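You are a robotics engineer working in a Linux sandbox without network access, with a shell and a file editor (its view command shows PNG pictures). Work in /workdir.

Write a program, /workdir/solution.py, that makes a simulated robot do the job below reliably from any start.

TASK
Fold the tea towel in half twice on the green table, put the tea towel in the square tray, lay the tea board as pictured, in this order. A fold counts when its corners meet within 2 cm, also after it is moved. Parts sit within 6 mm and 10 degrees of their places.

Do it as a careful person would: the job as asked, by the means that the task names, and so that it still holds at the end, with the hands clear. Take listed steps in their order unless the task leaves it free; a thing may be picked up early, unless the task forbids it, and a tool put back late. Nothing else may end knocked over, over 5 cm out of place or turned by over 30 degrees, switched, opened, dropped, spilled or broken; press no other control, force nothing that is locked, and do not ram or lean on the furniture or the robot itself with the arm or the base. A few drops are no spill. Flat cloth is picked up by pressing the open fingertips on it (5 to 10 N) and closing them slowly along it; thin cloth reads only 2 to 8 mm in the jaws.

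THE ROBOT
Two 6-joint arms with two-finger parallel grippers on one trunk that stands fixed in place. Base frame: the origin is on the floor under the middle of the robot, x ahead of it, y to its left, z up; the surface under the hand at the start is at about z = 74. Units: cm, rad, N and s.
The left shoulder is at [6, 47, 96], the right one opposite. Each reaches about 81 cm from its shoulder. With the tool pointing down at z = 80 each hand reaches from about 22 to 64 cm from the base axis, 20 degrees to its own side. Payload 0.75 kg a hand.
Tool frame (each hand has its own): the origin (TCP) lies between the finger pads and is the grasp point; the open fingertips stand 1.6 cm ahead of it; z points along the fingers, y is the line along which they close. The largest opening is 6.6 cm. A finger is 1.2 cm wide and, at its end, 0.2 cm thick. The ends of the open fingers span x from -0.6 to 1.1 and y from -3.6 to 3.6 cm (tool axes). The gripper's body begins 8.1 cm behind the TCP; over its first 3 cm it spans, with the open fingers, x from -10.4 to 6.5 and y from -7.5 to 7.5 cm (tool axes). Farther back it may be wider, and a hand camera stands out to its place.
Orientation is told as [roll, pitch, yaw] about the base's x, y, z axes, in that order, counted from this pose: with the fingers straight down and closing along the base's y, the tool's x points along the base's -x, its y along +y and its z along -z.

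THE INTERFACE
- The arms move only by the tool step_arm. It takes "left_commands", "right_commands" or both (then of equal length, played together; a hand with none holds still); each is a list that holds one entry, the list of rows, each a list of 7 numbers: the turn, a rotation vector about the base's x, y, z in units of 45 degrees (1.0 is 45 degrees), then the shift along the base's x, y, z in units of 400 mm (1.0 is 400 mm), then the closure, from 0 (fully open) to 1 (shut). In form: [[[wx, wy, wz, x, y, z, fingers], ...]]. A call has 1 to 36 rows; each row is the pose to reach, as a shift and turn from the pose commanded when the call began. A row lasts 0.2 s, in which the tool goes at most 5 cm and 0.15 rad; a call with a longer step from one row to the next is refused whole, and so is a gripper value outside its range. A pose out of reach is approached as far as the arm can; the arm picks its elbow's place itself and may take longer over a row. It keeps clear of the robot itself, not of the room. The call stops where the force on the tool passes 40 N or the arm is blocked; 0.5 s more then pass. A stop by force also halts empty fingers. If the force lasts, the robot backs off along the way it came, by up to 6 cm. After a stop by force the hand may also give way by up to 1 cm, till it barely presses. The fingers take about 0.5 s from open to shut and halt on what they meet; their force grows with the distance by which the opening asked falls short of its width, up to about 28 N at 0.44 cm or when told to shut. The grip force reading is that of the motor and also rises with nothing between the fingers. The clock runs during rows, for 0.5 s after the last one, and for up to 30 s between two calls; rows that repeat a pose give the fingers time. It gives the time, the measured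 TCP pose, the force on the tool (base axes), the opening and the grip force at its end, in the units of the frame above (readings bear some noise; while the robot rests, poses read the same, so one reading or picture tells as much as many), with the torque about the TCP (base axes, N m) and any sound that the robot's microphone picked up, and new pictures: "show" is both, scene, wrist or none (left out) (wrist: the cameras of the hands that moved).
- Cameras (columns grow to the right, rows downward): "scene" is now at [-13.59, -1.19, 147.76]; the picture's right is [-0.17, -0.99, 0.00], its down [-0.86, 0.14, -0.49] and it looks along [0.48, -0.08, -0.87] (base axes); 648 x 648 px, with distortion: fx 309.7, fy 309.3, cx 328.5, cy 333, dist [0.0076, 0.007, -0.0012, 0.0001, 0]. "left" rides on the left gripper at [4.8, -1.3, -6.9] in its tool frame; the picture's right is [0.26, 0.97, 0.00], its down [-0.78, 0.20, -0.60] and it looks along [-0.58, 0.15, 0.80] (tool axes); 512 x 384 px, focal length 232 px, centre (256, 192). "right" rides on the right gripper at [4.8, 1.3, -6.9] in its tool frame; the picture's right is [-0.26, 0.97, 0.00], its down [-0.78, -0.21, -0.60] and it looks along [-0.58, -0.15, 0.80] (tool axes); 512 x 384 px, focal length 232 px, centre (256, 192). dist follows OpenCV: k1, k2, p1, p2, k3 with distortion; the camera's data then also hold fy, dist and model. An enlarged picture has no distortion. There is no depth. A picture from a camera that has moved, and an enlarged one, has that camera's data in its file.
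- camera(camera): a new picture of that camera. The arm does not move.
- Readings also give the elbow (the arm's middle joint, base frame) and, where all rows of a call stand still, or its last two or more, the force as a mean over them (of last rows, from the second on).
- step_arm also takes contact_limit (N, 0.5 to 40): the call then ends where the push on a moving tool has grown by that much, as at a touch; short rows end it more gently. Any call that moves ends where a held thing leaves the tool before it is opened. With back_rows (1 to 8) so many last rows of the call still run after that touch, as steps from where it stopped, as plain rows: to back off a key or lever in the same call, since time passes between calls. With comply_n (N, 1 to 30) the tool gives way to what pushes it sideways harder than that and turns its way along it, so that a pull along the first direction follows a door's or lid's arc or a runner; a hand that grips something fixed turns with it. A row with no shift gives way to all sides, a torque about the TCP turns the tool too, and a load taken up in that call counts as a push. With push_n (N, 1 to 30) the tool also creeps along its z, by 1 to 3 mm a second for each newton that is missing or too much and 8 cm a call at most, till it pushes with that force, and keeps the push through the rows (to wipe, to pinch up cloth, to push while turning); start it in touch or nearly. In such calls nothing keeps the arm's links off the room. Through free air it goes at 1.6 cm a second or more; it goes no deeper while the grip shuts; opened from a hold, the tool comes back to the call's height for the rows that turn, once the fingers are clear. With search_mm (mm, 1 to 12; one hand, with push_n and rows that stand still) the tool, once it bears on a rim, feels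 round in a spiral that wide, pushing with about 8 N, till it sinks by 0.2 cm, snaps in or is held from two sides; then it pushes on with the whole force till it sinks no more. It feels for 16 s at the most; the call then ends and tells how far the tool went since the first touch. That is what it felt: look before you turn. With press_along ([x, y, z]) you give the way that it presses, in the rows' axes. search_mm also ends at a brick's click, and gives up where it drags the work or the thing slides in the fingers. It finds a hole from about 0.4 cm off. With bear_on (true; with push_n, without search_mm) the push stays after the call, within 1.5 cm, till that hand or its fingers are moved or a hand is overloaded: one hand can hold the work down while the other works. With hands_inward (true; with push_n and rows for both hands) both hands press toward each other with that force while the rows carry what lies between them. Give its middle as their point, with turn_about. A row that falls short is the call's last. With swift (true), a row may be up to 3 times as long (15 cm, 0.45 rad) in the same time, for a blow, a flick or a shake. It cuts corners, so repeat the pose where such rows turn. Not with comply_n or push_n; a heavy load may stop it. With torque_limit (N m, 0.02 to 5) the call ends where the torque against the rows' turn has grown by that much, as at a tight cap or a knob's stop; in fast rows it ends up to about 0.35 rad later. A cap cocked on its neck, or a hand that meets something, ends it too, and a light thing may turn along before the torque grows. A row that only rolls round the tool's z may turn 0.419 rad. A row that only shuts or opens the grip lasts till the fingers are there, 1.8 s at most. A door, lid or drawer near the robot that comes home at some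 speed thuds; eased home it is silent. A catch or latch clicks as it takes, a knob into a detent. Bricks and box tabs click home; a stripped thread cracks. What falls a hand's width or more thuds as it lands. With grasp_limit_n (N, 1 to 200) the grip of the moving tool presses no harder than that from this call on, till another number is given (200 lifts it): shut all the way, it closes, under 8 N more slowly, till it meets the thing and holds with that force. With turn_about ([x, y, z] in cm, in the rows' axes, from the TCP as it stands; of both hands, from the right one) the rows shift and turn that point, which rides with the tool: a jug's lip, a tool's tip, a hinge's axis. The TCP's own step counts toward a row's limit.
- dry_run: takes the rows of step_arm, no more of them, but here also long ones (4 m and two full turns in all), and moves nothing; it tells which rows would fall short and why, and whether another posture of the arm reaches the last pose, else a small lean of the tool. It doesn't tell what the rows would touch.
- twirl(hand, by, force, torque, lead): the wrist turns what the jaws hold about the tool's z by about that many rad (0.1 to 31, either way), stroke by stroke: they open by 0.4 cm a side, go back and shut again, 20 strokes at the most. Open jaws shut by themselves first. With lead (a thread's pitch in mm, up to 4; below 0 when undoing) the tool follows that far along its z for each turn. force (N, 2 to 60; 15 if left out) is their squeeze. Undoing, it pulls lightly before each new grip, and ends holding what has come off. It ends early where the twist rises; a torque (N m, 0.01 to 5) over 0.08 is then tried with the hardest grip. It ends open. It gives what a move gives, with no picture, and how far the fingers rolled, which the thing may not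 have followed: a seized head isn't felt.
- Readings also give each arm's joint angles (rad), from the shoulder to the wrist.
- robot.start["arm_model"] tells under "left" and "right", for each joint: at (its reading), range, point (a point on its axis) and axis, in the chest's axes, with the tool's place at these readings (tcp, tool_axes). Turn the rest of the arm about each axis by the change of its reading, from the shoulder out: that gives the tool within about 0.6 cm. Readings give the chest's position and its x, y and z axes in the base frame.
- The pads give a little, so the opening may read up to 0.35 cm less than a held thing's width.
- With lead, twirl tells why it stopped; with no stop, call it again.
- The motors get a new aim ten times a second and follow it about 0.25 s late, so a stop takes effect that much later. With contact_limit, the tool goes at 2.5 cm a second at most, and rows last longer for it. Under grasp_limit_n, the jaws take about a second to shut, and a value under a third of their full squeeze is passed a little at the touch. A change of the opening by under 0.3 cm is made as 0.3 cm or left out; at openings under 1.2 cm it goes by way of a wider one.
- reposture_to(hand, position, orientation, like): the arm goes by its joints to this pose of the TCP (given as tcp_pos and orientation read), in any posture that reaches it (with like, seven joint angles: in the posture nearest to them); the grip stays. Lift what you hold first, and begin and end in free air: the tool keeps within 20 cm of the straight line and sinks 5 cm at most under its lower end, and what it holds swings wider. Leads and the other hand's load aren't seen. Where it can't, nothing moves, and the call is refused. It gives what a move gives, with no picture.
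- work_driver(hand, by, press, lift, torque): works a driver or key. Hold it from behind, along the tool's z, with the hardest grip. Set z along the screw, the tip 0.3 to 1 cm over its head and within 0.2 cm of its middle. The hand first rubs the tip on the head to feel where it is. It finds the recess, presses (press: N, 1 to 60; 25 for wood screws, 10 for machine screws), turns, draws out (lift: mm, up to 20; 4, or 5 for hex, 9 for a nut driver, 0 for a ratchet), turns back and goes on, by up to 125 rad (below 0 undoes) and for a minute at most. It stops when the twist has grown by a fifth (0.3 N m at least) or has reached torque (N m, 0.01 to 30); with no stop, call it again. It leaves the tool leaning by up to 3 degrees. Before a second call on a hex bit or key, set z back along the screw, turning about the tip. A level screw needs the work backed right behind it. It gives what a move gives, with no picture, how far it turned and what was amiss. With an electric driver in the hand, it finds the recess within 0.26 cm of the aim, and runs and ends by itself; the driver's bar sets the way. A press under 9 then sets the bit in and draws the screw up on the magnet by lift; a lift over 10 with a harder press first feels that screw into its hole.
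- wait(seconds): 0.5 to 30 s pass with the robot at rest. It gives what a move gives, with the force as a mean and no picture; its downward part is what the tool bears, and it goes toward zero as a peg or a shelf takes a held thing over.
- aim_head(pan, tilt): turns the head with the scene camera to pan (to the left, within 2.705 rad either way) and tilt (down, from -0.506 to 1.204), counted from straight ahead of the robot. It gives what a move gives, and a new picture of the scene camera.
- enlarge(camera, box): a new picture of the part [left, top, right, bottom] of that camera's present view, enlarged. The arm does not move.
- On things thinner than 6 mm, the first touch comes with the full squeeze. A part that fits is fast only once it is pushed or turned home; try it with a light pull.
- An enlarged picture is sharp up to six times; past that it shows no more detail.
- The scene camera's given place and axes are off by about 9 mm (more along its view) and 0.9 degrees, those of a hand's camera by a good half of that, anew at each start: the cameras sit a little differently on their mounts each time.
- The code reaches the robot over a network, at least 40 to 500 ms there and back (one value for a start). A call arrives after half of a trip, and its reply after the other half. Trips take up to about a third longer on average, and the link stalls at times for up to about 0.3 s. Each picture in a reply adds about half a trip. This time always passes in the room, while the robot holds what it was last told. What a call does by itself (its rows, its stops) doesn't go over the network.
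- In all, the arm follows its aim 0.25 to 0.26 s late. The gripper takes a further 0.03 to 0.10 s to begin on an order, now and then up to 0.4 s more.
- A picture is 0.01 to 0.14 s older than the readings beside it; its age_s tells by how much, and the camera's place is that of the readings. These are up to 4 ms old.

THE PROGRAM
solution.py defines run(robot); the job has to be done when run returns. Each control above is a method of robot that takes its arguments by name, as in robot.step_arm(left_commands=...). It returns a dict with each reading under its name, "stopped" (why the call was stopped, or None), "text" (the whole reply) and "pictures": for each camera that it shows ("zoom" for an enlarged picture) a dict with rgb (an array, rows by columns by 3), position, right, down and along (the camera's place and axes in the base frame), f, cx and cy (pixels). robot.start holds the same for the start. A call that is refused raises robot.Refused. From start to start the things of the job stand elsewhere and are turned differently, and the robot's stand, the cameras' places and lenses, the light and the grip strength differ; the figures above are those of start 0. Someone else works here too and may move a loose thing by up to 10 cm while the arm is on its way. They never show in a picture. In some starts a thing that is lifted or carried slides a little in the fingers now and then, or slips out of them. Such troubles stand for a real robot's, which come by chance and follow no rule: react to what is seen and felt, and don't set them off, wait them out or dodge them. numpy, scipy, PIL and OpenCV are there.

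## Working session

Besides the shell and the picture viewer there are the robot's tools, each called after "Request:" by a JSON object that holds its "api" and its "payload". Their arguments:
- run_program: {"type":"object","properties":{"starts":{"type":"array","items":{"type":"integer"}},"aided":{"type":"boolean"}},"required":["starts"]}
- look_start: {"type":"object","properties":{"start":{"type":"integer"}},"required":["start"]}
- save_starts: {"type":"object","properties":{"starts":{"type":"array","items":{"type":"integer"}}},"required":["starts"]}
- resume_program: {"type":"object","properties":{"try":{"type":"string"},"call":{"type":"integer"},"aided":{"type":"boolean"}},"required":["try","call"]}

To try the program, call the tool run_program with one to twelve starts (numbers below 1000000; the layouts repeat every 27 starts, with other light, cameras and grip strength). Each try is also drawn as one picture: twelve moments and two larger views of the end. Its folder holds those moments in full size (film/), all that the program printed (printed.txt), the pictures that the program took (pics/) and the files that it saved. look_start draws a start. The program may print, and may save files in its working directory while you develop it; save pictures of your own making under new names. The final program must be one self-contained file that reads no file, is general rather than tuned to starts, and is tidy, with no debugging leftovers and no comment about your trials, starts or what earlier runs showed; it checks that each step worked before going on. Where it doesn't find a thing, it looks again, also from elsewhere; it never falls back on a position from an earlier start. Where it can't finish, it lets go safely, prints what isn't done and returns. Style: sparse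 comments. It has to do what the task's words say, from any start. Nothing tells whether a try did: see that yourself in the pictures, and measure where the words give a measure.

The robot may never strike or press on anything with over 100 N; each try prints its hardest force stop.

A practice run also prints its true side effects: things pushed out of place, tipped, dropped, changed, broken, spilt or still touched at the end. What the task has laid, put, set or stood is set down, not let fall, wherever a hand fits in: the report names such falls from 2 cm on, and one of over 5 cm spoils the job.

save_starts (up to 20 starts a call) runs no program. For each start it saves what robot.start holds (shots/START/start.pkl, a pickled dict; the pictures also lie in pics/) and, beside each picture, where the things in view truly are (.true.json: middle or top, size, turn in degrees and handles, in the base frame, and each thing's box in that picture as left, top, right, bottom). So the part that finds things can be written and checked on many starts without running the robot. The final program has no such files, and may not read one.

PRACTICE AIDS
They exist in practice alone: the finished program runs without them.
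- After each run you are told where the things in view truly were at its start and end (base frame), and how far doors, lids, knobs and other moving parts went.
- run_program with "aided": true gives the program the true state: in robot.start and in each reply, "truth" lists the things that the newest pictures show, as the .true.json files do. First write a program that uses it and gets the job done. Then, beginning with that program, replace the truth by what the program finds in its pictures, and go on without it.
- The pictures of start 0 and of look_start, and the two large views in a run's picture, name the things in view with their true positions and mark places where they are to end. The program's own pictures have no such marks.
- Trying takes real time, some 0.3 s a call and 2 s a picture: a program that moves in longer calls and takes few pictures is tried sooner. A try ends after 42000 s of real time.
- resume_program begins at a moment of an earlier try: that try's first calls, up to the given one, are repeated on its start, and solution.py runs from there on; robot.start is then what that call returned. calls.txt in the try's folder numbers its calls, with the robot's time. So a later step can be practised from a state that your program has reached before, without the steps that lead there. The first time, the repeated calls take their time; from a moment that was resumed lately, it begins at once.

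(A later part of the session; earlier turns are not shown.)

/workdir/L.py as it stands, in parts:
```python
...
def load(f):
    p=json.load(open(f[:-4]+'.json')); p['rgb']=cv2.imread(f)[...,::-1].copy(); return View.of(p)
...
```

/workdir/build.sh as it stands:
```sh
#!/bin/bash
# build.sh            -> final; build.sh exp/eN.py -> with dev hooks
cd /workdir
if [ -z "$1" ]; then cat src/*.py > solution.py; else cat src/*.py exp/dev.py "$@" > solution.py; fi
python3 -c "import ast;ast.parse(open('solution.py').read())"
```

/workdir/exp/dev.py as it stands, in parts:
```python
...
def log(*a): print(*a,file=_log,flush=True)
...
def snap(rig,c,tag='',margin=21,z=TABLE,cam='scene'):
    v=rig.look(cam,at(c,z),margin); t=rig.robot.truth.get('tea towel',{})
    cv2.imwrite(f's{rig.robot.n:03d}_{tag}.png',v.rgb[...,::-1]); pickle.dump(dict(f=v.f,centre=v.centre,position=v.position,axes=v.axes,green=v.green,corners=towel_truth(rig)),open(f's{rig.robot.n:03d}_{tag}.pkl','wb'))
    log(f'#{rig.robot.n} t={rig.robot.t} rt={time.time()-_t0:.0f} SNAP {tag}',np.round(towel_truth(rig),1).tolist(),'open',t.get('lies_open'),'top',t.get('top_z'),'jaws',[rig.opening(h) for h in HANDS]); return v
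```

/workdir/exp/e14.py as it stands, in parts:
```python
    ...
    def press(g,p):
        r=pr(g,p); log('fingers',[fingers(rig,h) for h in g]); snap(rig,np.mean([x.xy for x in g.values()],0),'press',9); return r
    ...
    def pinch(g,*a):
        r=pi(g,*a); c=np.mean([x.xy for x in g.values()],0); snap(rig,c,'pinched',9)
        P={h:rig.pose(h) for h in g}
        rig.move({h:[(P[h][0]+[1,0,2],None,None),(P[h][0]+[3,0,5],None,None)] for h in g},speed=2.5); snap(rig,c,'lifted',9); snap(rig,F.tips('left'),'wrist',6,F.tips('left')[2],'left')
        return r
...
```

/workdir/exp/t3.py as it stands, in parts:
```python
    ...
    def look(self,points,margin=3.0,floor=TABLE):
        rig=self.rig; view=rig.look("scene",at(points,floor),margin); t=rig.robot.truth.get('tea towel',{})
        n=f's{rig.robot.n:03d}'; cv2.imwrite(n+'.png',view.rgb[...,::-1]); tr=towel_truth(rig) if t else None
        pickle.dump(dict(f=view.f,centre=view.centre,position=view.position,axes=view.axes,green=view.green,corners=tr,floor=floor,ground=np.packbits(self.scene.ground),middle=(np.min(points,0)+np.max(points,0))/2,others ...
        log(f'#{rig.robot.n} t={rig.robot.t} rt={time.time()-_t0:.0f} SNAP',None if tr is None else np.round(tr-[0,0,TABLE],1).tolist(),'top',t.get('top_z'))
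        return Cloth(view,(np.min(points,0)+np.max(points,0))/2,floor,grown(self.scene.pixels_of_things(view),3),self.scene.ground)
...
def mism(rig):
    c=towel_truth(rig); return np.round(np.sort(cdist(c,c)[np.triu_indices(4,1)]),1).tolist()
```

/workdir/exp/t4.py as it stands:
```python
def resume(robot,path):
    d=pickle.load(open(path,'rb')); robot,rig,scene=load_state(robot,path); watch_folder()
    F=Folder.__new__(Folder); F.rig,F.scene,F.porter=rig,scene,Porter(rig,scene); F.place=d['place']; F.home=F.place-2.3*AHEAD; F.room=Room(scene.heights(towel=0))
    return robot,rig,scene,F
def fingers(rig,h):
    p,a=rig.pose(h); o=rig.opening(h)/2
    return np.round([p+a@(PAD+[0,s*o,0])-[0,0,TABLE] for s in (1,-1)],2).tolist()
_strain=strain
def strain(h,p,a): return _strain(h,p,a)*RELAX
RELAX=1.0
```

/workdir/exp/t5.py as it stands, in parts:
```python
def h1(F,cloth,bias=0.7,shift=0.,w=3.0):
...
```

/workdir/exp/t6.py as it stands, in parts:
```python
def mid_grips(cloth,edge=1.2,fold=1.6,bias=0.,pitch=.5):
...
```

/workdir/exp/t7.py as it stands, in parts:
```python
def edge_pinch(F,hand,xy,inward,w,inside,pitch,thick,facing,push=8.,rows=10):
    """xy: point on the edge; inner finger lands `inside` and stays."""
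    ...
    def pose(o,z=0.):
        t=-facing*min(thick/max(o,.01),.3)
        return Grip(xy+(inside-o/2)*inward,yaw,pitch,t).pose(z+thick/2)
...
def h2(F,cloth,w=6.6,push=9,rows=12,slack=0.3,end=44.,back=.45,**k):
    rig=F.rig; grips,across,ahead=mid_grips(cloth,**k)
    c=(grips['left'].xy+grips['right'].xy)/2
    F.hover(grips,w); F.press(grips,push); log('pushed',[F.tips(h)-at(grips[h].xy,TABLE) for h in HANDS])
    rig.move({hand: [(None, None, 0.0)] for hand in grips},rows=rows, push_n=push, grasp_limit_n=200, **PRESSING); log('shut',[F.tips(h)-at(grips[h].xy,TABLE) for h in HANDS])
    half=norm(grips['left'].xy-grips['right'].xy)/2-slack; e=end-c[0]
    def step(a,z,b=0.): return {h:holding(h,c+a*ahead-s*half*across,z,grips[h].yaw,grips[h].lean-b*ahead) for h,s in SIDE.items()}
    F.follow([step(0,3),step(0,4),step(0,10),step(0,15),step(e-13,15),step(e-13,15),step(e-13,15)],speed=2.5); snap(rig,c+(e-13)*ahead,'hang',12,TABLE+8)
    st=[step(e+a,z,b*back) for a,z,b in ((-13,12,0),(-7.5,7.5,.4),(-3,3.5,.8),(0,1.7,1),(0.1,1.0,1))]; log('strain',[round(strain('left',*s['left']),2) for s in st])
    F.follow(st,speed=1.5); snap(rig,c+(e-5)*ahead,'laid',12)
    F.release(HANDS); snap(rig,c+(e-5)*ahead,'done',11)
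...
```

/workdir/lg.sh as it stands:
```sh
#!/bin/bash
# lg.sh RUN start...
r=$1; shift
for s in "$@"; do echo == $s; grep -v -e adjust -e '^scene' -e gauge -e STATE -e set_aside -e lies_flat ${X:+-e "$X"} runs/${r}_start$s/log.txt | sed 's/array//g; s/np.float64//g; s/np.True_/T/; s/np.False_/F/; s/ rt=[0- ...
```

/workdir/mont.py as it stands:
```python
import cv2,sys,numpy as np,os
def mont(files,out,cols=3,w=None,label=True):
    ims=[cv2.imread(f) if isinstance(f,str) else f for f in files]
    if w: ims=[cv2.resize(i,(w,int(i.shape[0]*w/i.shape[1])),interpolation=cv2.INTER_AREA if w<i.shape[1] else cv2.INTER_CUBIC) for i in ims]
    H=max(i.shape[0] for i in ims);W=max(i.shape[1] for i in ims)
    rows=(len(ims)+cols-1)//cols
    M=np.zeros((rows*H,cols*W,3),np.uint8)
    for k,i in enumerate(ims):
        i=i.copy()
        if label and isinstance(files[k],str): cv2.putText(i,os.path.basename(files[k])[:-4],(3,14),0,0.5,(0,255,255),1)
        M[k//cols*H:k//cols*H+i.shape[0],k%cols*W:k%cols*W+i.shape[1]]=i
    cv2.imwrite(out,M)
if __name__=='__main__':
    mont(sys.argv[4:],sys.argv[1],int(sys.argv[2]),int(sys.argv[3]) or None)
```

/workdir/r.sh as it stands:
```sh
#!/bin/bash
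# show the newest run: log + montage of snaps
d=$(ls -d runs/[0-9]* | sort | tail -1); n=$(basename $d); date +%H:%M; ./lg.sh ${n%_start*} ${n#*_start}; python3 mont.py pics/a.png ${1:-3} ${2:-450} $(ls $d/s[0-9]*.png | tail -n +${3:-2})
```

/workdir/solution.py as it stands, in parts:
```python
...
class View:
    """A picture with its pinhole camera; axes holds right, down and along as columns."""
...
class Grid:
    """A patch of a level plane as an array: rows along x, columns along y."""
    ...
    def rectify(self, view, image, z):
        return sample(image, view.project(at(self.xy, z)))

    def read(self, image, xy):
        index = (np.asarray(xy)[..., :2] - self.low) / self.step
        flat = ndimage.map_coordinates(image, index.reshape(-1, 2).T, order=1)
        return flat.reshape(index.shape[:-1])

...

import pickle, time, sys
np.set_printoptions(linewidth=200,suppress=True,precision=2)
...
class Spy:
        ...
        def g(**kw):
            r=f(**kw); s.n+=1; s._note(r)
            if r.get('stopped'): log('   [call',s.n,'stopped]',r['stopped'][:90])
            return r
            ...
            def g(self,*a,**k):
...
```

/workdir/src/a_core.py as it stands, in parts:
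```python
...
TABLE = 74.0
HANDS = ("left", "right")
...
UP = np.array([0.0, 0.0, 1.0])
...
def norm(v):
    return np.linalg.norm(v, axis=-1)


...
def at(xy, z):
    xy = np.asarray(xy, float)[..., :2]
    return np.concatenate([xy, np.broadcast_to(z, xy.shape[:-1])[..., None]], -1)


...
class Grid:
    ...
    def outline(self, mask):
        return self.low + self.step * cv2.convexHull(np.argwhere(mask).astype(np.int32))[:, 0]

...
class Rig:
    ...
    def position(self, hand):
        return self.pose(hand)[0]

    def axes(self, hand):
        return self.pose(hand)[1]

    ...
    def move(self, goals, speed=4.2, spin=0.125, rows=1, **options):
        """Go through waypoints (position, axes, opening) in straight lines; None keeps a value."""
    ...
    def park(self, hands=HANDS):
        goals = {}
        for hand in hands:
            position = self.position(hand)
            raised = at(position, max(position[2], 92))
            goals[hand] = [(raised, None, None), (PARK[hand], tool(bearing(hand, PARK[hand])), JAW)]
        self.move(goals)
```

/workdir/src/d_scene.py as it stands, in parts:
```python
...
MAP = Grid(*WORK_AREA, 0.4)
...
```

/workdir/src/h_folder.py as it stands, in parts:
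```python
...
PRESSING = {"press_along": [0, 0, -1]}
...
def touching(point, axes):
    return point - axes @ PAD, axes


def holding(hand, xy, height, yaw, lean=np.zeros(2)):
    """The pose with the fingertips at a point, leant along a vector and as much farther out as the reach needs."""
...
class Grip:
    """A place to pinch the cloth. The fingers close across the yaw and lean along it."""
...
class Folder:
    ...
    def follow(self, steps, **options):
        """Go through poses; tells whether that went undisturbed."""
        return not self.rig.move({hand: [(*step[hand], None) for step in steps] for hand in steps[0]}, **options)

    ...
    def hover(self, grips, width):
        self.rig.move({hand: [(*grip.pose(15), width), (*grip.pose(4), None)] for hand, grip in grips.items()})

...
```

View /workdir/pics/a.png

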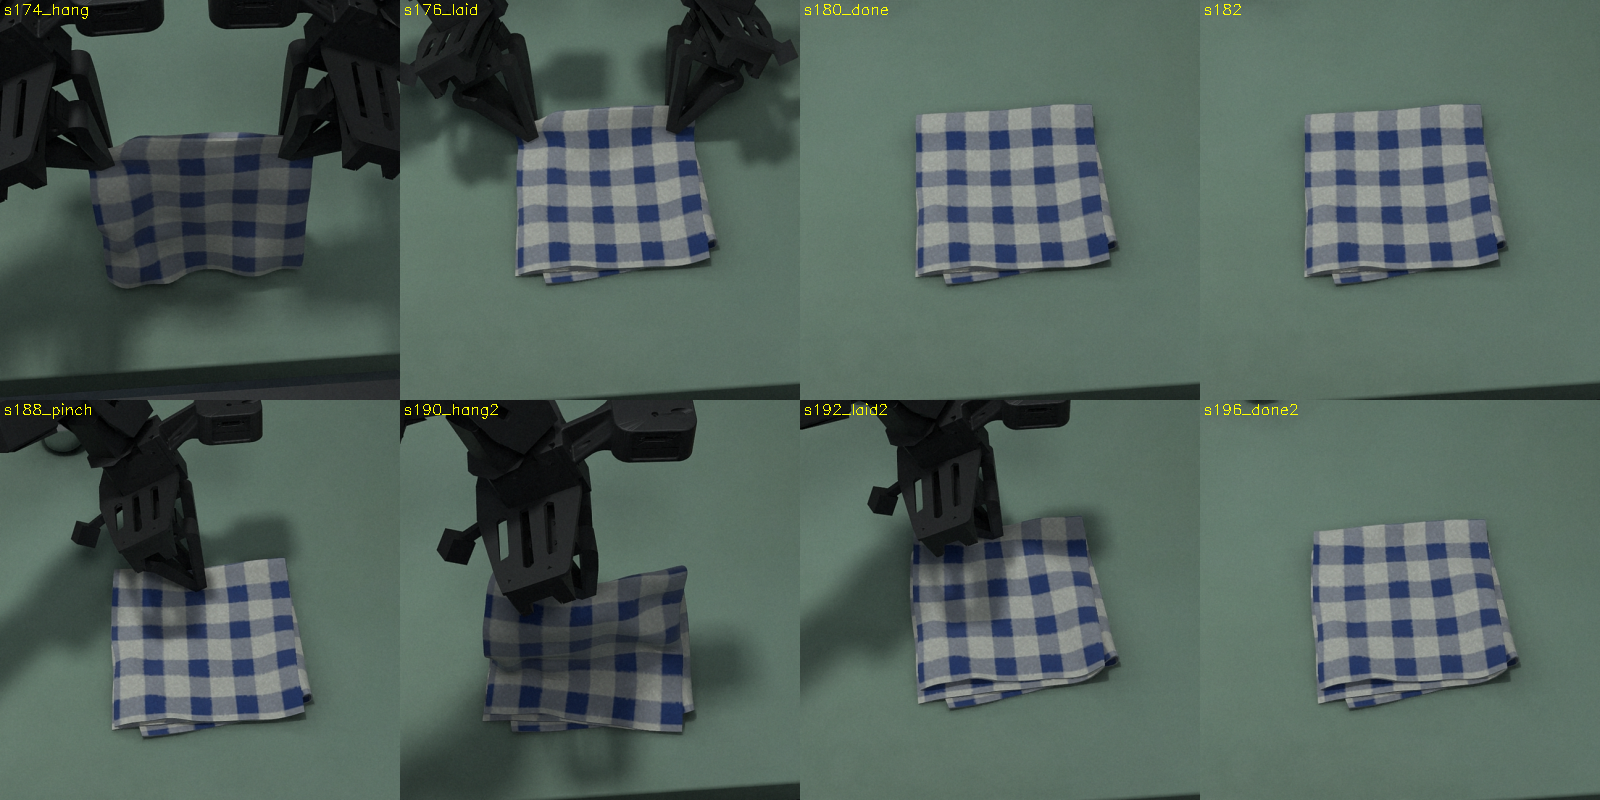

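```bash
cd /workdir
cat >> exp/t7.py <<'EOF'
def h2e(F,cloth,inside=2.2,w=3.8,bias=-0.9,out=.75,wr=3.5,end=44.,back=.45,thick=.3):
    rig=F.rig; grips,across,ahead=mid_grips(cloth,edge=0,fold=1.6); R=grips['right']
    lt,yaw=edge_pinch(F,'left',grips['left'].xy+bias*ahead,across,w,inside,0.0,thick,1)
    def left(xy,z,t,b=0.): return touching(at(xy,TABLE+z),Grip(xy,yaw,-b,-t).pose()[1])
    F.follow([{'left':left(lt,0.8,.4)},{'left':left(lt,0.8,out)}],speed=2); snap(rig,lt,'edge',9)
    F.pinch({'right':R},wr)
    rt=R.xy-0.2*across; e=end-rt[0]
    def step(a,z,b=0.,up=1.5): return {'left':left(lt+(a+1.8*b)*ahead,z+up*(1-b)+.2,out,b*back),'right':holding('right',rt+a*ahead,z,R.yaw,R.lean-b*back*ahead)}
    c=(lt+rt)/2
    F.follow([step(0,2),step(0,4)],speed=2); snap(rig,c,'up',14,TABLE)
    F.follow([step(0,10),step(0,15.5),step(e-14,15.5),step(e-14,15.5),step(e-14,15.5)],speed=2.5); snap(rig,c+(e-14)*ahead,'hang',12,TABLE+8)
    st=[step(e+a,z,b) for a,z,b in ((-14,13,0),(-8,8,.4),(-3,3.5,.8),(0,1.5,1),(0.1,0.9,1))]; log('strain',[[round(strain(h,*s[h]),2) for h in HANDS] for s in st])
    F.follow(st,speed=1.5); snap(rig,c+(e-5)*ahead,'laid',12)
    A=at(across,0.)
    rig.move({'left':[(rig.position('left')+.3*UP,None,1.6)],'right':[(rig.position('right')+.5*UP,None,3.0)]},rows=4)
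    rig.move({'left':[(rig.position('left')-4*A+1*UP,None,None),(rig.position('left')-7*A+5*UP,None,None)],'right':[(rig.position('right')+3*UP-3*rig.axes('right')[:,2],None,None)]*2},speed=2)
    rig.park(); snap(rig,c+(e-5)*ahead,'done',11)
EOF
cat > exp/e18.py <<'EOF'
SRC='/workdir/runs/032_start14/h1.pkl'
def run(robot):
    robot,rig,scene,F=resume(robot,SRC)
    try:
        cl=F.look(MAP.outline(scene.towel)); h2e(F,cl); print(mism(rig))
    except Exception: log(traceback.format_exc()); print('crash')
EOF
./build.sh exp/t3.py exp/t4.py exp/t6.py exp/t7.py exp/e18.py
```

```text
(no output)
```

Request:
{"api": "resume_program", "payload": {"try": "032_start14", "call": 166, "aided": true}}

```text
start 14: the program ran to its end; ended at 355 s after 23 calls; force stops 0; side effects: none; picture: runs/040_start14/film.png
truly, at the start (base frame, cm): tea towel middle [50.2, -4.2, 75.9], its own corners [[45.4, 4.7, 74.1], [46.4, -7.1, 74.1], [57.8, -11.8, 74.1], [59.2, 6.2, 74.1]], 34% lying open; green table top [58.8, 25.0, 74.0], turned 90.0 degrees; basket top [56.6, 32.5, 74.5], turned -88.0 degrees; bamboo tea board middle [43.8, -33.5, 75.1], turned -90.0 degrees; cup stand middle [32.3, 32.2, 74.6], turned -50.0 degrees; celadon cup middle [33.9, 41.7, 76.0], turned 36.0 degrees; cup stand middle [35.4, 7.7, 74.6], turned -57.0 degrees; celadon cup middle [41.1, 33.1, 76.0], turned -87.0 degrees; cup stand middle [28.7, 20.9, 74.6], turned -93.0 degrees; celadon cup middle [50.2, 12.7, 76.0], turned 129.0 degrees; small clay pot middle [72.6, -35.0, 76.8], turned 148.0 degrees; steel infuser middle [64.6, 11.3, 75.8], turned 162.0 degrees; clay lid middle [51.5, -14.4, 75.5], turned 83.0 degrees; square tray middle [56.6, 32.5, 75.5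], turned -88.0 degrees; thumb nut middle [35.8, 48.0, 74.5], turned -90.0 degrees; circuit board middle [43.8, 50.5, 75.0], turned -90.0 degrees
truly, at the end (base frame, cm): tea towel middle [37.8, -3.4, 75.2], its own corners [[32.6, -4.1, 74.1], [39.6, -6.0, 74.1], [35.8, 7.5, 74.1], [34.2, 6.5, 74.1]], 33% lying open; green table top [58.8, 25.0, 74.0], turned 90.0 degrees; basket top [56.6, 32.5, 74.5], turned -88.0 degrees; bamboo tea board middle [43.8, -33.5, 75.1], turned -90.0 degrees; cup stand middle [32.3, 32.2, 74.6], turned -50.0 degrees; celadon cup middle [33.9, 41.7, 76.0], turned 36.0 degrees; cup stand middle [36.4, 23.7, 74.6], turned -47.0 degrees; celadon cup middle [41.1, 33.1, 76.0], turned -87.0 degrees; cup stand middle [28.7, 20.9, 74.6], turned -93.0 degrees; celadon cup middle [41.6, 40.5, 76.0], turned 129.0 degrees; small clay pot middle [72.6, -35.0, 76.8], turned 148.0 degrees; steel infuser middle [64.6, 11.3, 75.8], turned 162.0 degrees; clay lid middle [63.5, -40.7, 75.5], turned 54.0 degrees; thumb nut middle [30.8, 48.0, 74.5], turned -90.0 degrees; thumb nut middle [35.8, 48.0, 74.5], turned -90.0 degrees; thumb nut middle [30.8, 53.0, 74.5], turned -90.0 degrees
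[1.9, 7.3, 10.7, 12.0, 13.6, 14.0]
```

```bash
cd /workdir; ./r.sh 3 480 2
```

```text
06:47
== 14
#167 t=309.9 SNAP [[26.4, 6.2, 0.1], [55.0, 6.0, 0.1], [55.0, 6.4, 0.2], [26.5, 6.3, 0.2]] top 75.0
left middle [40.93 6.71] [41.03 6.7 ]
right middle [40.97 -7.49] [41.07 -7.5 ]
edge strain 0.0 0.0
pressed [[40.19, 8.18, -0.07], [40.19, 4.35, 0.24]]
shut [[40.79, 4.49, -0.0], [40.79, 4.04, 0.14]] 0.47
#174 t=321.8 SNAP edge [[26.4, 6.0, 74.1], [53.3, 5.9, 74.1], [53.2, 6.3, 74.2], [26.5, 6.0, 74.3]] open 0.48 top 75.5 jaws [0.2, 6.35]
#179 t=337.0 pinch True [('right', ([40.97, -5.89]), 90, 29, 'tip-aim', ([0.17, 0.01, 0.39]), 0.54)]
#181 t=338.7 SNAP up [[25.9, 4.7, 74.1], [53.3, 4.8, 74.1], [52.2, 5.8, 74.1], [26.9, 5.5, 74.1]] open 0.46 top 78.6 jaws [0.18, 0.2]
#183 t=342.1 SNAP hang [[31.9, -3.8, 74.4], [37.3, -5.6, 74.1], [31.0, 7.0, 78.6], [28.5, 9.1, 79.1]] open 0.16 top 91.1 jaws [0.18, 0.2]
strain [[(0.14), 0.0], [(0.08), 0.0], [0.0, 0.0], [(0.69), (0.44)], [(0.82), (0.47)]]
#185 t=346.7 SNAP laid [[31.8, -4.1, 74.1], [38.9, -6.0, 74.1], [35.2, 7.5, 74.2], [33.5, 6.4, 74.1]] open 0.31 top 78.5 jaws [0.18, 0.2]
#189 t=354.7 SNAP done [[31.9, -4.1, 74.1], [38.9, -6.0, 74.1], [35.1, 7.5, 74.1], [33.5, 6.5, 74.1]] open 0.33 top 78.1 jaws [6.59, 6.34]
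```

View /workdir/pics/a.png

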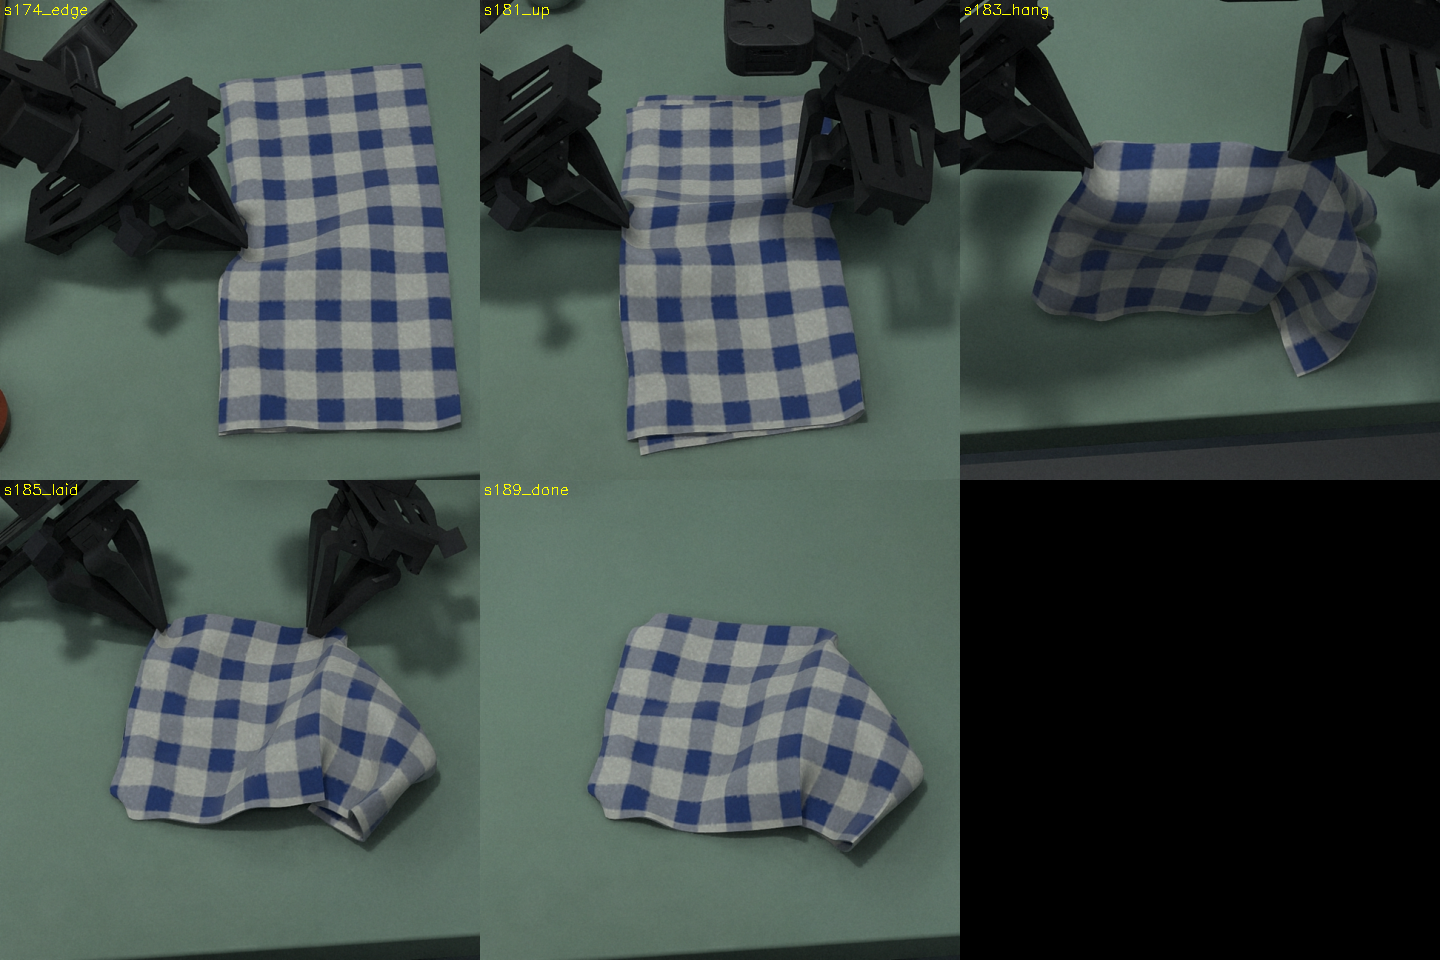

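```bash
cd /workdir
cat > exp/e19.py <<'EOF'
SRC='/workdir/runs/032_start14/h1.pkl'
def run(robot):
    robot,rig,scene,F=resume(robot,SRC)
    try:
        cl=F.look(MAP.outline(scene.towel)); grips,across,ahead=mid_grips(cl)
        F.hover(grips,6.6); F.press(grips,9); xy=grips['left'].xy
        snap(rig,xy,'o66',5,TABLE+1,'left')
        for o in (5.3,4,2.7,1.4,0):
            rig.move({hand: [(None, None, o)] for hand in grips},rows=3, push_n=9, grasp_limit_n=200, **PRESSING); log(fingers(rig,'left'),rig.reading['left_torque']); snap(rig,xy,f'o{o}',5,TABLE+1,'left')
        rig.move({h:[(rig.position(h)+5*UP,None,None)] for h in HANDS},speed=2); snap(rig,xy,'up',5,TABLE+5,'left'); snap(rig,xy,'up',5,TABLE+5); snap(rig,xy,'up',5,TABLE+5,'right')
    except Exception: log(traceback.format_exc()); print('crash')
EOF
./build.sh exp/t3.py exp/t4.py exp/t6.py exp/t7.py exp/e19.py
```

```text
(no output)
```

Request:
{"api": "resume_program", "payload": {"try": "032_start14", "call": 166, "aided": true}}

```text
start 14: the program ran to its end; ended at 330 s after 20 calls; force stops 0; side effects: te towel is still touched; picture: runs/041_start14/film.png
truly, at the start (base frame, cm): tea towel middle [50.2, -4.2, 75.9], its own corners [[45.4, 4.7, 74.1], [46.4, -7.1, 74.1], [57.8, -11.8, 74.1], [59.2, 6.2, 74.1]], 34% lying open; green table top [58.8, 25.0, 74.0], turned 90.0 degrees; basket top [56.6, 32.5, 74.5], turned -88.0 degrees; bamboo tea board middle [43.8, -33.5, 75.1], turned -90.0 degrees; cup stand middle [32.3, 32.2, 74.6], turned -50.0 degrees; celadon cup middle [33.9, 41.7, 76.0], turned 36.0 degrees; cup stand middle [35.4, 7.7, 74.6], turned -57.0 degrees; celadon cup middle [41.1, 33.1, 76.0], turned -87.0 degrees; cup stand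 middle [28.7, 20.9, 74.6], turned -93.0 degrees; celadon cup middle [50.2, 12.7, 76.0], turned 129.0 degrees; small clay pot middle [72.6, -35.0, 76.8], turned 148.0 degrees; steel infuser middle [64.6, 11.3, 75.8], turned 162.0 degrees; clay lid middle [51.5, -14.4, 75.5], turned 83.0 degrees; square tray middle [56.6, 32.5, 75.5], turned -88.0 degrees; thumb nut middle [35.8, 48.0, 74.5], turned -90.0 degrees; circuit board middle [43.8, 50.5, 75.0], turned -90.0 degrees
truly, at the end (base frame, cm): tea towel middle [41.7, -0.5, 75.8], its own corners [[30.9, 5.9, 74.1], [52.8, 5.1, 74.1], [52.3, 5.7, 74.1], [31.0, 5.9, 74.3]], 37% lying open; green table top [58.8, 25.0, 74.0], turned 90.0 degrees; basket top [56.6, 32.5, 74.5], turned -88.0 degrees; bamboo tea board middle [43.8, -33.5, 75.1], turned -90.0 degrees; cup stand middle [32.3, 32.2, 74.6], turned -50.0 degrees; celadon cup middle [33.9, 41.7, 76.0], turned 36.0 degrees; cup stand middle [36.4, 23.7, 74.6], turned -47.0 degrees; celadon cup middle [41.1, 33.1, 76.0], turned -87.0 degrees; cup stand middle [28.7, 20.9, 74.6], turned -93.0 degrees; celadon cup middle [41.6, 40.5, 76.0], turned 129.0 degrees; small clay pot middle [72.6, -35.0, 76.8], turned 148.0 degrees; steel infuser middle [64.6, 11.3, 75.8], turned 162.0 degrees; square tray middle [56.6, 32.5, 75.5], turned -88.0 degrees; tea set leaflet middle [81.7, 5.4, 87.3], turned -89.0 degrees; thumb nut middle [35.8, 48.0, 74.5], turned -90.0 degrees; thumb nut middle [30.8, 48.0, 74.5], turned -90.0 degrees
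```

```bash
cd /workdir; ./r.sh 3 500 2
```

```text
06:51
== 14
#167 t=309.9 SNAP [[26.4, 6.2, 0.1], [55.0, 6.0, 0.1], [55.0, 6.4, 0.2], [26.5, 6.3, 0.2]] top 75.0
left middle [40.93 6.71] [41.03 6.7 ]
right middle [40.97 -7.49] [41.07 -7.5 ]
#172 t=318.5 SNAP o66 [[26.5, 6.2, 74.1], [55.1, 6.1, 74.1], [55.0, 6.5, 74.2], [26.6, 6.3, 74.2]] open 0.5 top 74.9 jaws [6.37, 6.35]
[[43.57, 5.29, 0.38], [38.37, 5.22, 0.37]] [-0.05, 0.07, 0.08]
#174 t=320.7 SNAP o5.3 [[27.1, 6.2, 74.1], [54.6, 6.2, 74.1], [54.5, 6.7, 74.1], [27.2, 6.3, 74.2]] open 0.49 top 75.7 jaws [5.2, 5.13]
[[42.87, 5.24, 0.38], [39.02, 5.2, 0.37]] [0.09, 0.25, -0.08]
#176 t=322.1 SNAP o4 [[27.7, 6.2, 74.1], [53.9, 6.3, 74.1], [53.8, 6.8, 74.1], [27.8, 6.3, 74.2]] open 0.47 top 76.5 jaws [3.85, 3.89]
[[42.31, 5.17, 0.37], [39.72, 5.15, 0.35]] [0.07, 0.24, -0.06]
#178 t=323.9 SNAP o2.7 [[28.4, 6.2, 74.1], [53.3, 6.4, 74.1], [53.2, 6.8, 74.1], [28.4, 6.2, 74.2]] open 0.44 top 76.9 jaws [2.59, 2.61]
[[41.68, 5.13, 0.37], [40.35, 5.12, 0.36]] [0.03, -0.12, 0.04]
#180 t=325.6 SNAP o1.4 [[29.2, 6.3, 74.1], [52.7, 6.5, 74.1], [52.5, 6.9, 74.1], [29.3, 6.4, 74.3]] open 0.42 top 77.0 jaws [1.33, 1.44]
[[41.52, 5.11, 0.35], [40.46, 5.1, 0.34]] [0.02, 0.02, 0.0]
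#182 t=327.6 SNAP o0 [[29.3, 5.9, 74.1], [52.6, 6.3, 74.1], [52.2, 6.8, 74.1], [29.3, 5.9, 74.3]] open 0.4 top 77.1 jaws [1.06, 0.34]
#184 t=329.0 SNAP up [[30.2, 5.9, 74.1], [52.1, 5.1, 74.1], [51.6, 5.7, 74.1], [30.2, 5.9, 74.3]] open 0.37 top 80.9 jaws [1.04, 0.34]
#185 t=329.0 SNAP up [[30.2, 5.9, 74.1], [52.1, 5.1, 74.1], [51.6, 5.7, 74.1], [30.3, 5.9, 74.3]] open 0.37 top 81.0 jaws [1.04, 0.34]
#186 t=329.0 SNAP up [[30.2, 5.9, 74.1], [52.1, 5.1, 74.1], [51.6, 5.7, 74.1], [30.3, 5.9, 74.3]] open 0.37 top 81.0 jaws [1.04, 0.34]
```

View /workdir/pics/a.png

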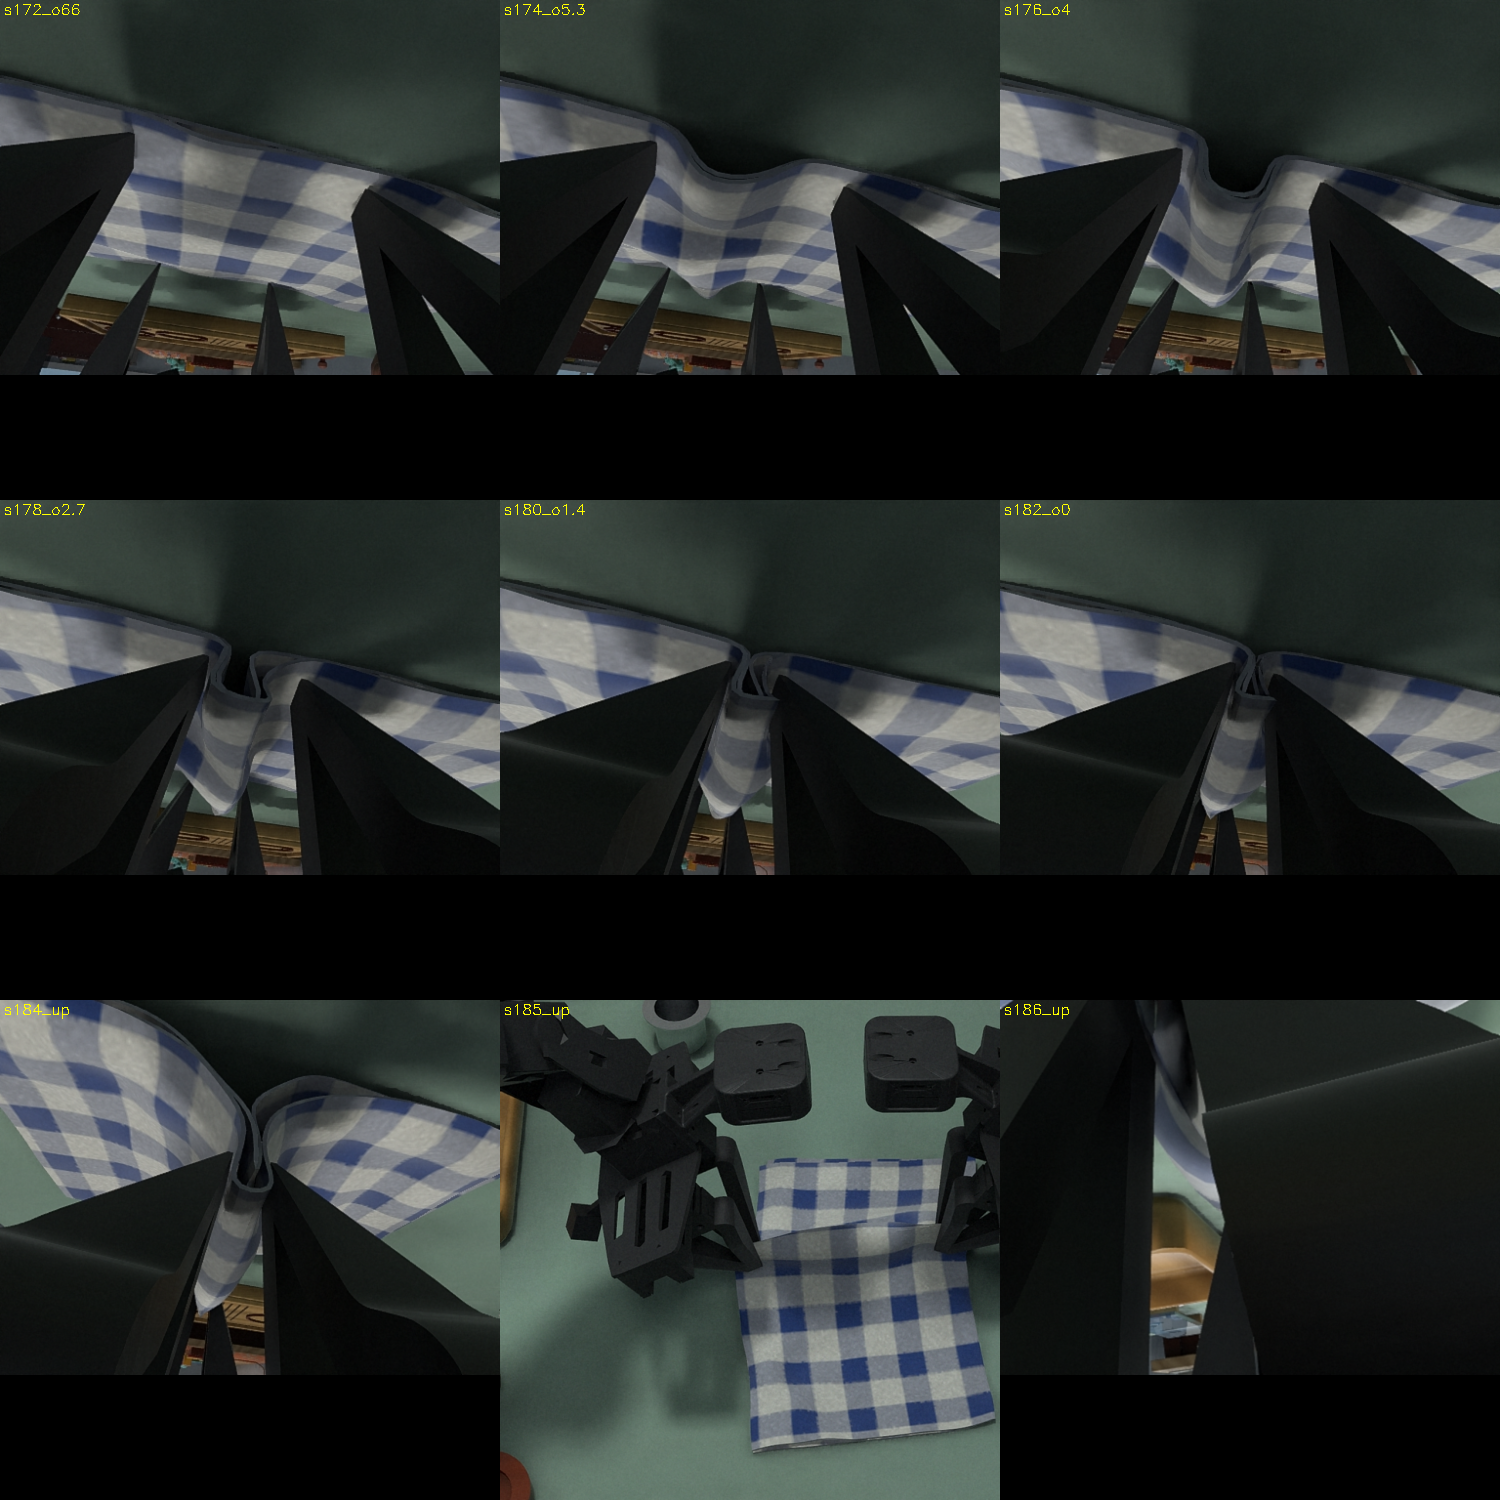

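```bash
cd /workdir
cat > /tmp/k.py <<'EOF'
exec(open('/workdir/solution.py').read().split('import pickle, time, sys')[0])
import pickle,glob
out=[]
for f,marks in (('s167',[]),('s172_o66',[(37.8,5.2),(44.2,5.3)]),('s174_o5.3',[(38.37,5.22),(43.57,5.29)]),('s176_o4',[(39.02,5.2),(42.87,5.24)])):
    d=pickle.load(open(f'runs/041_start14/{f}.pkl','rb')); rgb=cv2.imread(f'runs/041_start14/{f}.png')
    v=View(rgb,d['f'],d['centre'],d['position'],d['axes']); g=Grid((35,2),(47,9),.01); im=np.ascontiguousarray(g.rectify(v,rgb,TABLE+.3).transpose(1,0,2)[::-1])
    im=np.clip(im*1.8,0,255).astype(np.uint8)
    for x in range(36,47): cv2.line(im,((x-35)*100,0),((x-35)*100,30),(0,255,255),2); cv2.putText(im,str(x),((x-35)*100+4,50),0,.8,(0,255,255),2)
    for x,y in marks: cv2.circle(im,(int((x-35)*100),int((9-y)*100)),8,(0,0,255),-1)
    out.append(cv2.resize(im,None,fx=.6,fy=.6,interpolation=cv2.INTER_AREA))
cv2.imwrite('pics/a.png',np.vstack([np.hstack(out[:2]),np.hstack(out[2:])]))
EOF
python3 /tmp/k.py
```

```text
(no output)
```

View /workdir/pics/a.png

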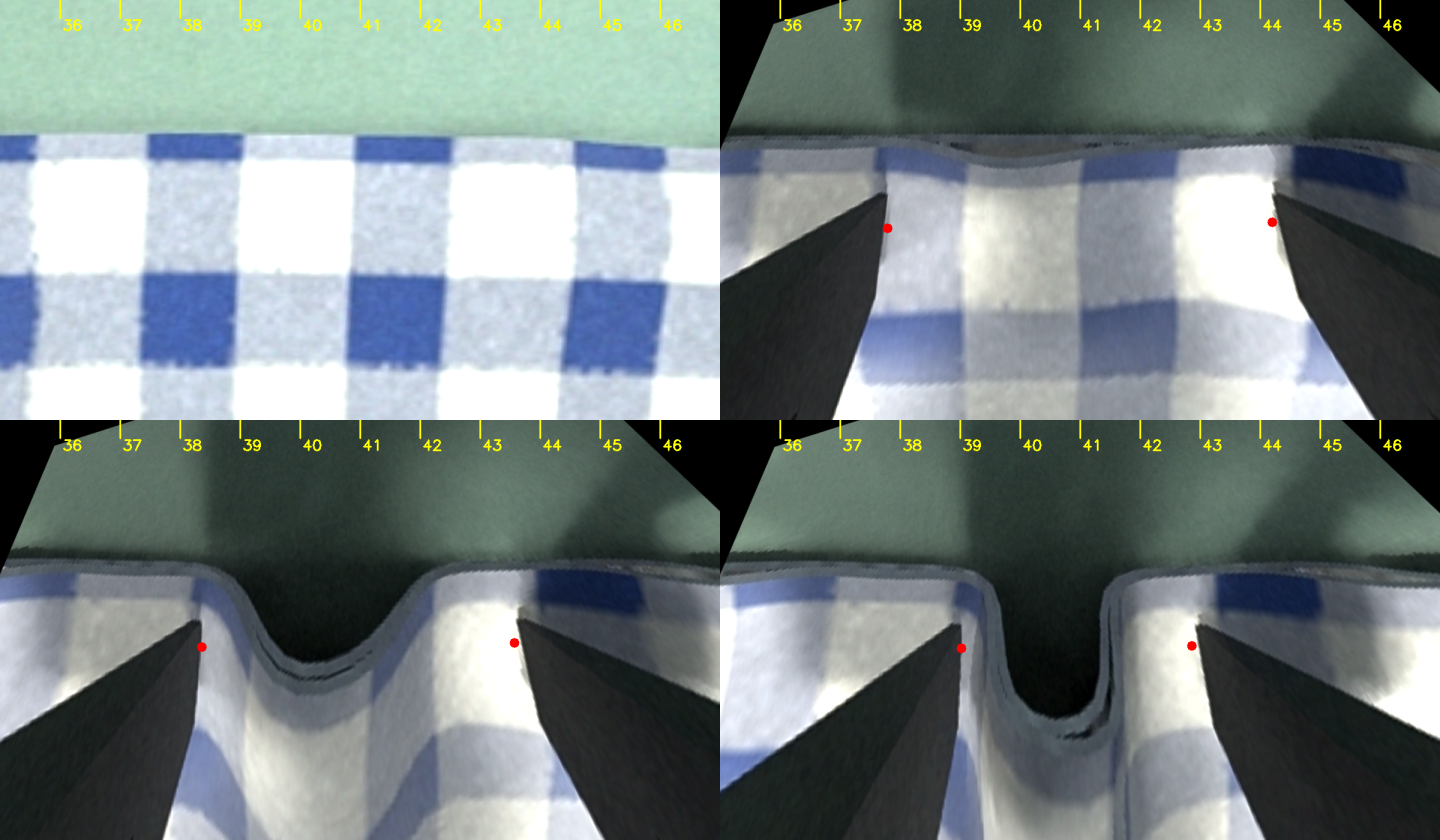

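```bash
cd /workdir
cat > exp/e18.py <<'EOF'
SRC='/workdir/runs/032_start14/h1.pkl'
def run(robot):
    robot,rig,scene,F=resume(robot,SRC)
    try:
        cl=F.look(MAP.outline(scene.towel)); h2(F,cl,w=4.3,rows=10,bias=-0.15); print(mism(rig))
    except Exception: log(traceback.format_exc()); print('crash')
EOF
python3 - <<'EOF'
s=open('/workdir/exp/t7.py').read()
s=s.replace("""    half=norm(grips['left'].xy-grips['right'].xy)/2-slack; e=end-c[0]""","""    snap(rig,grips['left'].xy,'shut',4,TABLE+1,'left'); half=norm(grips['left'].xy-grips['right'].xy)/2-slack; e=end-c[0]; d=(6.6-w)/2""")
s=s.replace("""step(0,15),step(e-13,15),step(e-13,15),step(e-13,15)],speed=2.5); snap(rig,c+(e-13)*ahead,'hang',12,TABLE+8)""","""step(0,15+d),step(e-13-d,15+d),step(e-13-d,15+d),step(e-13-d,15+d)],speed=2.5); snap(rig,c+(e-13)*ahead,'hang',12,TABLE+8)""")
s=s.replace("((-13,12,0),(-7.5,7.5,.4)","((-13-d,12+d,0),(-7.5,7.5,.4)")
open('/workdir/exp/t7.py','w').write(s)
EOF
./build.sh exp/t3.py exp/t4.py exp/t6.py exp/t7.py exp/e18.py
```

```text
(no output)
```

Request:
{"api": "resume_program", "payload": {"try": "032_start14", "call": 166, "aided": true}}

```text
start 14: the program ran to its end; ended at 342 s after 15 calls; force stops 0; side effects: none; picture: runs/042_start14/film.png
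truly, at the start (base frame, cm): tea towel middle [50.2, -4.2, 75.9], its own corners [[45.4, 4.7, 74.1], [46.4, -7.1, 74.1], [57.8, -11.8, 74.1], [59.2, 6.2, 74.1]], 34% lying open; green table top [58.8, 25.0, 74.0], turned 90.0 degrees; basket top [56.6, 32.5, 74.5], turned -88.0 degrees; bamboo tea board middle [43.8, -33.5, 75.1], turned -90.0 degrees; cup stand middle [32.3, 32.2, 74.6], turned -50.0 degrees; celadon cup middle [33.9, 41.7, 76.0], turned 36.0 degrees; cup stand middle [35.4, 7.7, 74.6], turned -57.0 degrees; celadon cup middle [41.1, 33.1, 76.0], turned -87.0 degrees; cup stand middle [28.7, 20.9, 74.6], turned -93.0 degrees; celadon cup middle [50.2, 12.7, 76.0], turned 129.0 degrees; small clay pot middle [72.6, -35.0, 76.8], turned 148.0 degrees; steel infuser middle [64.6, 11.3, 75.8], turned 162.0 degrees; clay lid middle [51.5, -14.4, 75.5], turned 83.0 degrees; square tray middle [56.6, 32.5, 75.5], turned -88.0 degrees; thumb nut middle [35.8, 48.0, 74.5], turned -90.0 degrees; circuit board middle [43.8, 50.5, 75.0], turned -90.0 degrees
truly, at the end (base frame, cm): tea towel middle [38.5, -1.4, 74.7], its own corners [[33.2, 1.9, 74.1], [34.7, 0.3, 74.1], [33.7, 6.3, 75.5], [32.1, 5.8, 75.6]], 28% lying open; green table top [58.8, 25.0, 74.0], turned 90.0 degrees; basket top [56.6, 32.5, 74.5], turned -88.0 degrees; bamboo tea board middle [43.8, -33.5, 75.1], turned -90.0 degrees; cup stand middle [32.3, 32.2, 74.6], turned -50.0 degrees; celadon cup middle [33.9, 41.7, 76.0], turned 36.0 degrees; cup stand middle [36.4, 23.7, 74.6], turned -47.0 degrees; celadon cup middle [41.1, 33.1, 76.0], turned -87.0 degrees; cup stand middle [28.7, 20.9, 74.6], turned -93.0 degrees; celadon cup middle [41.6, 40.5, 76.0], turned 129.0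 degrees; small clay pot middle [72.6, -35.0, 76.8], turned 148.0 degrees; steel infuser middle [64.6, 11.3, 75.8], turned 162.0 degrees; clay lid middle [63.5, -40.7, 75.5], turned 54.0 degrees; thumb nut middle [30.8, 48.0, 74.5], turned -90.0 degrees; thumb nut middle [35.8, 48.0, 74.5], turned -90.0 degrees; thumb nut middle [30.8, 53.0, 74.5], turned -90.0 degrees
[1.7, 2.2, 4.3, 4.6, 6.2, 6.3]
```

```bash
cd /workdir; ./r.sh 4 400 2
```

```text
06:57
== 14
#167 t=309.9 SNAP [[26.4, 6.2, 0.1], [55.0, 6.0, 0.1], [55.0, 6.4, 0.2], [26.5, 6.3, 0.2]] top 75.0
left middle [40.93 6.71] [41.03 6.7 ]
right middle [40.97 -7.49] [41.07 -7.5 ]
pushed [([ 0.17, -0.34, 0.37]), ([0.36, 0.42, 0.39])]
shut [([ 0.4 , -0.61, 0.37]), ([0.63, 0.65, 0.38])]
#173 t=326.1 SNAP shut [[28.7, 6.6, 74.1], [54.1, 6.2, 74.1], [53.1, 7.0, 74.1], [28.9, 6.6, 74.3]] open 0.44 top 76.6 jaws [0.34, 0.36]
#175 t=330.2 SNAP hang [[32.4, 1.9, 74.1], [33.2, 0.6, 74.1], [30.6, 6.2, 75.9], [27.6, 5.8, 76.4]] open 0.11 top 90.1 jaws [0.29, 0.34]
strain [0.0, 0.0, 0.0, (0.48), (0.51)]
#177 t=334.4 SNAP laid [[32.5, 1.9, 74.1], [34.0, 0.3, 74.1], [33.1, 6.3, 75.5], [31.5, 5.8, 75.6]] open 0.26 top 76.9 jaws [0.29, 0.36]
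#181 t=341.4 SNAP done [[32.5, 1.9, 74.1], [34.0, 0.3, 74.1], [33.0, 6.3, 75.5], [31.4, 5.8, 75.6]] open 0.28 top 76.7 jaws [6.35, 6.37]
```

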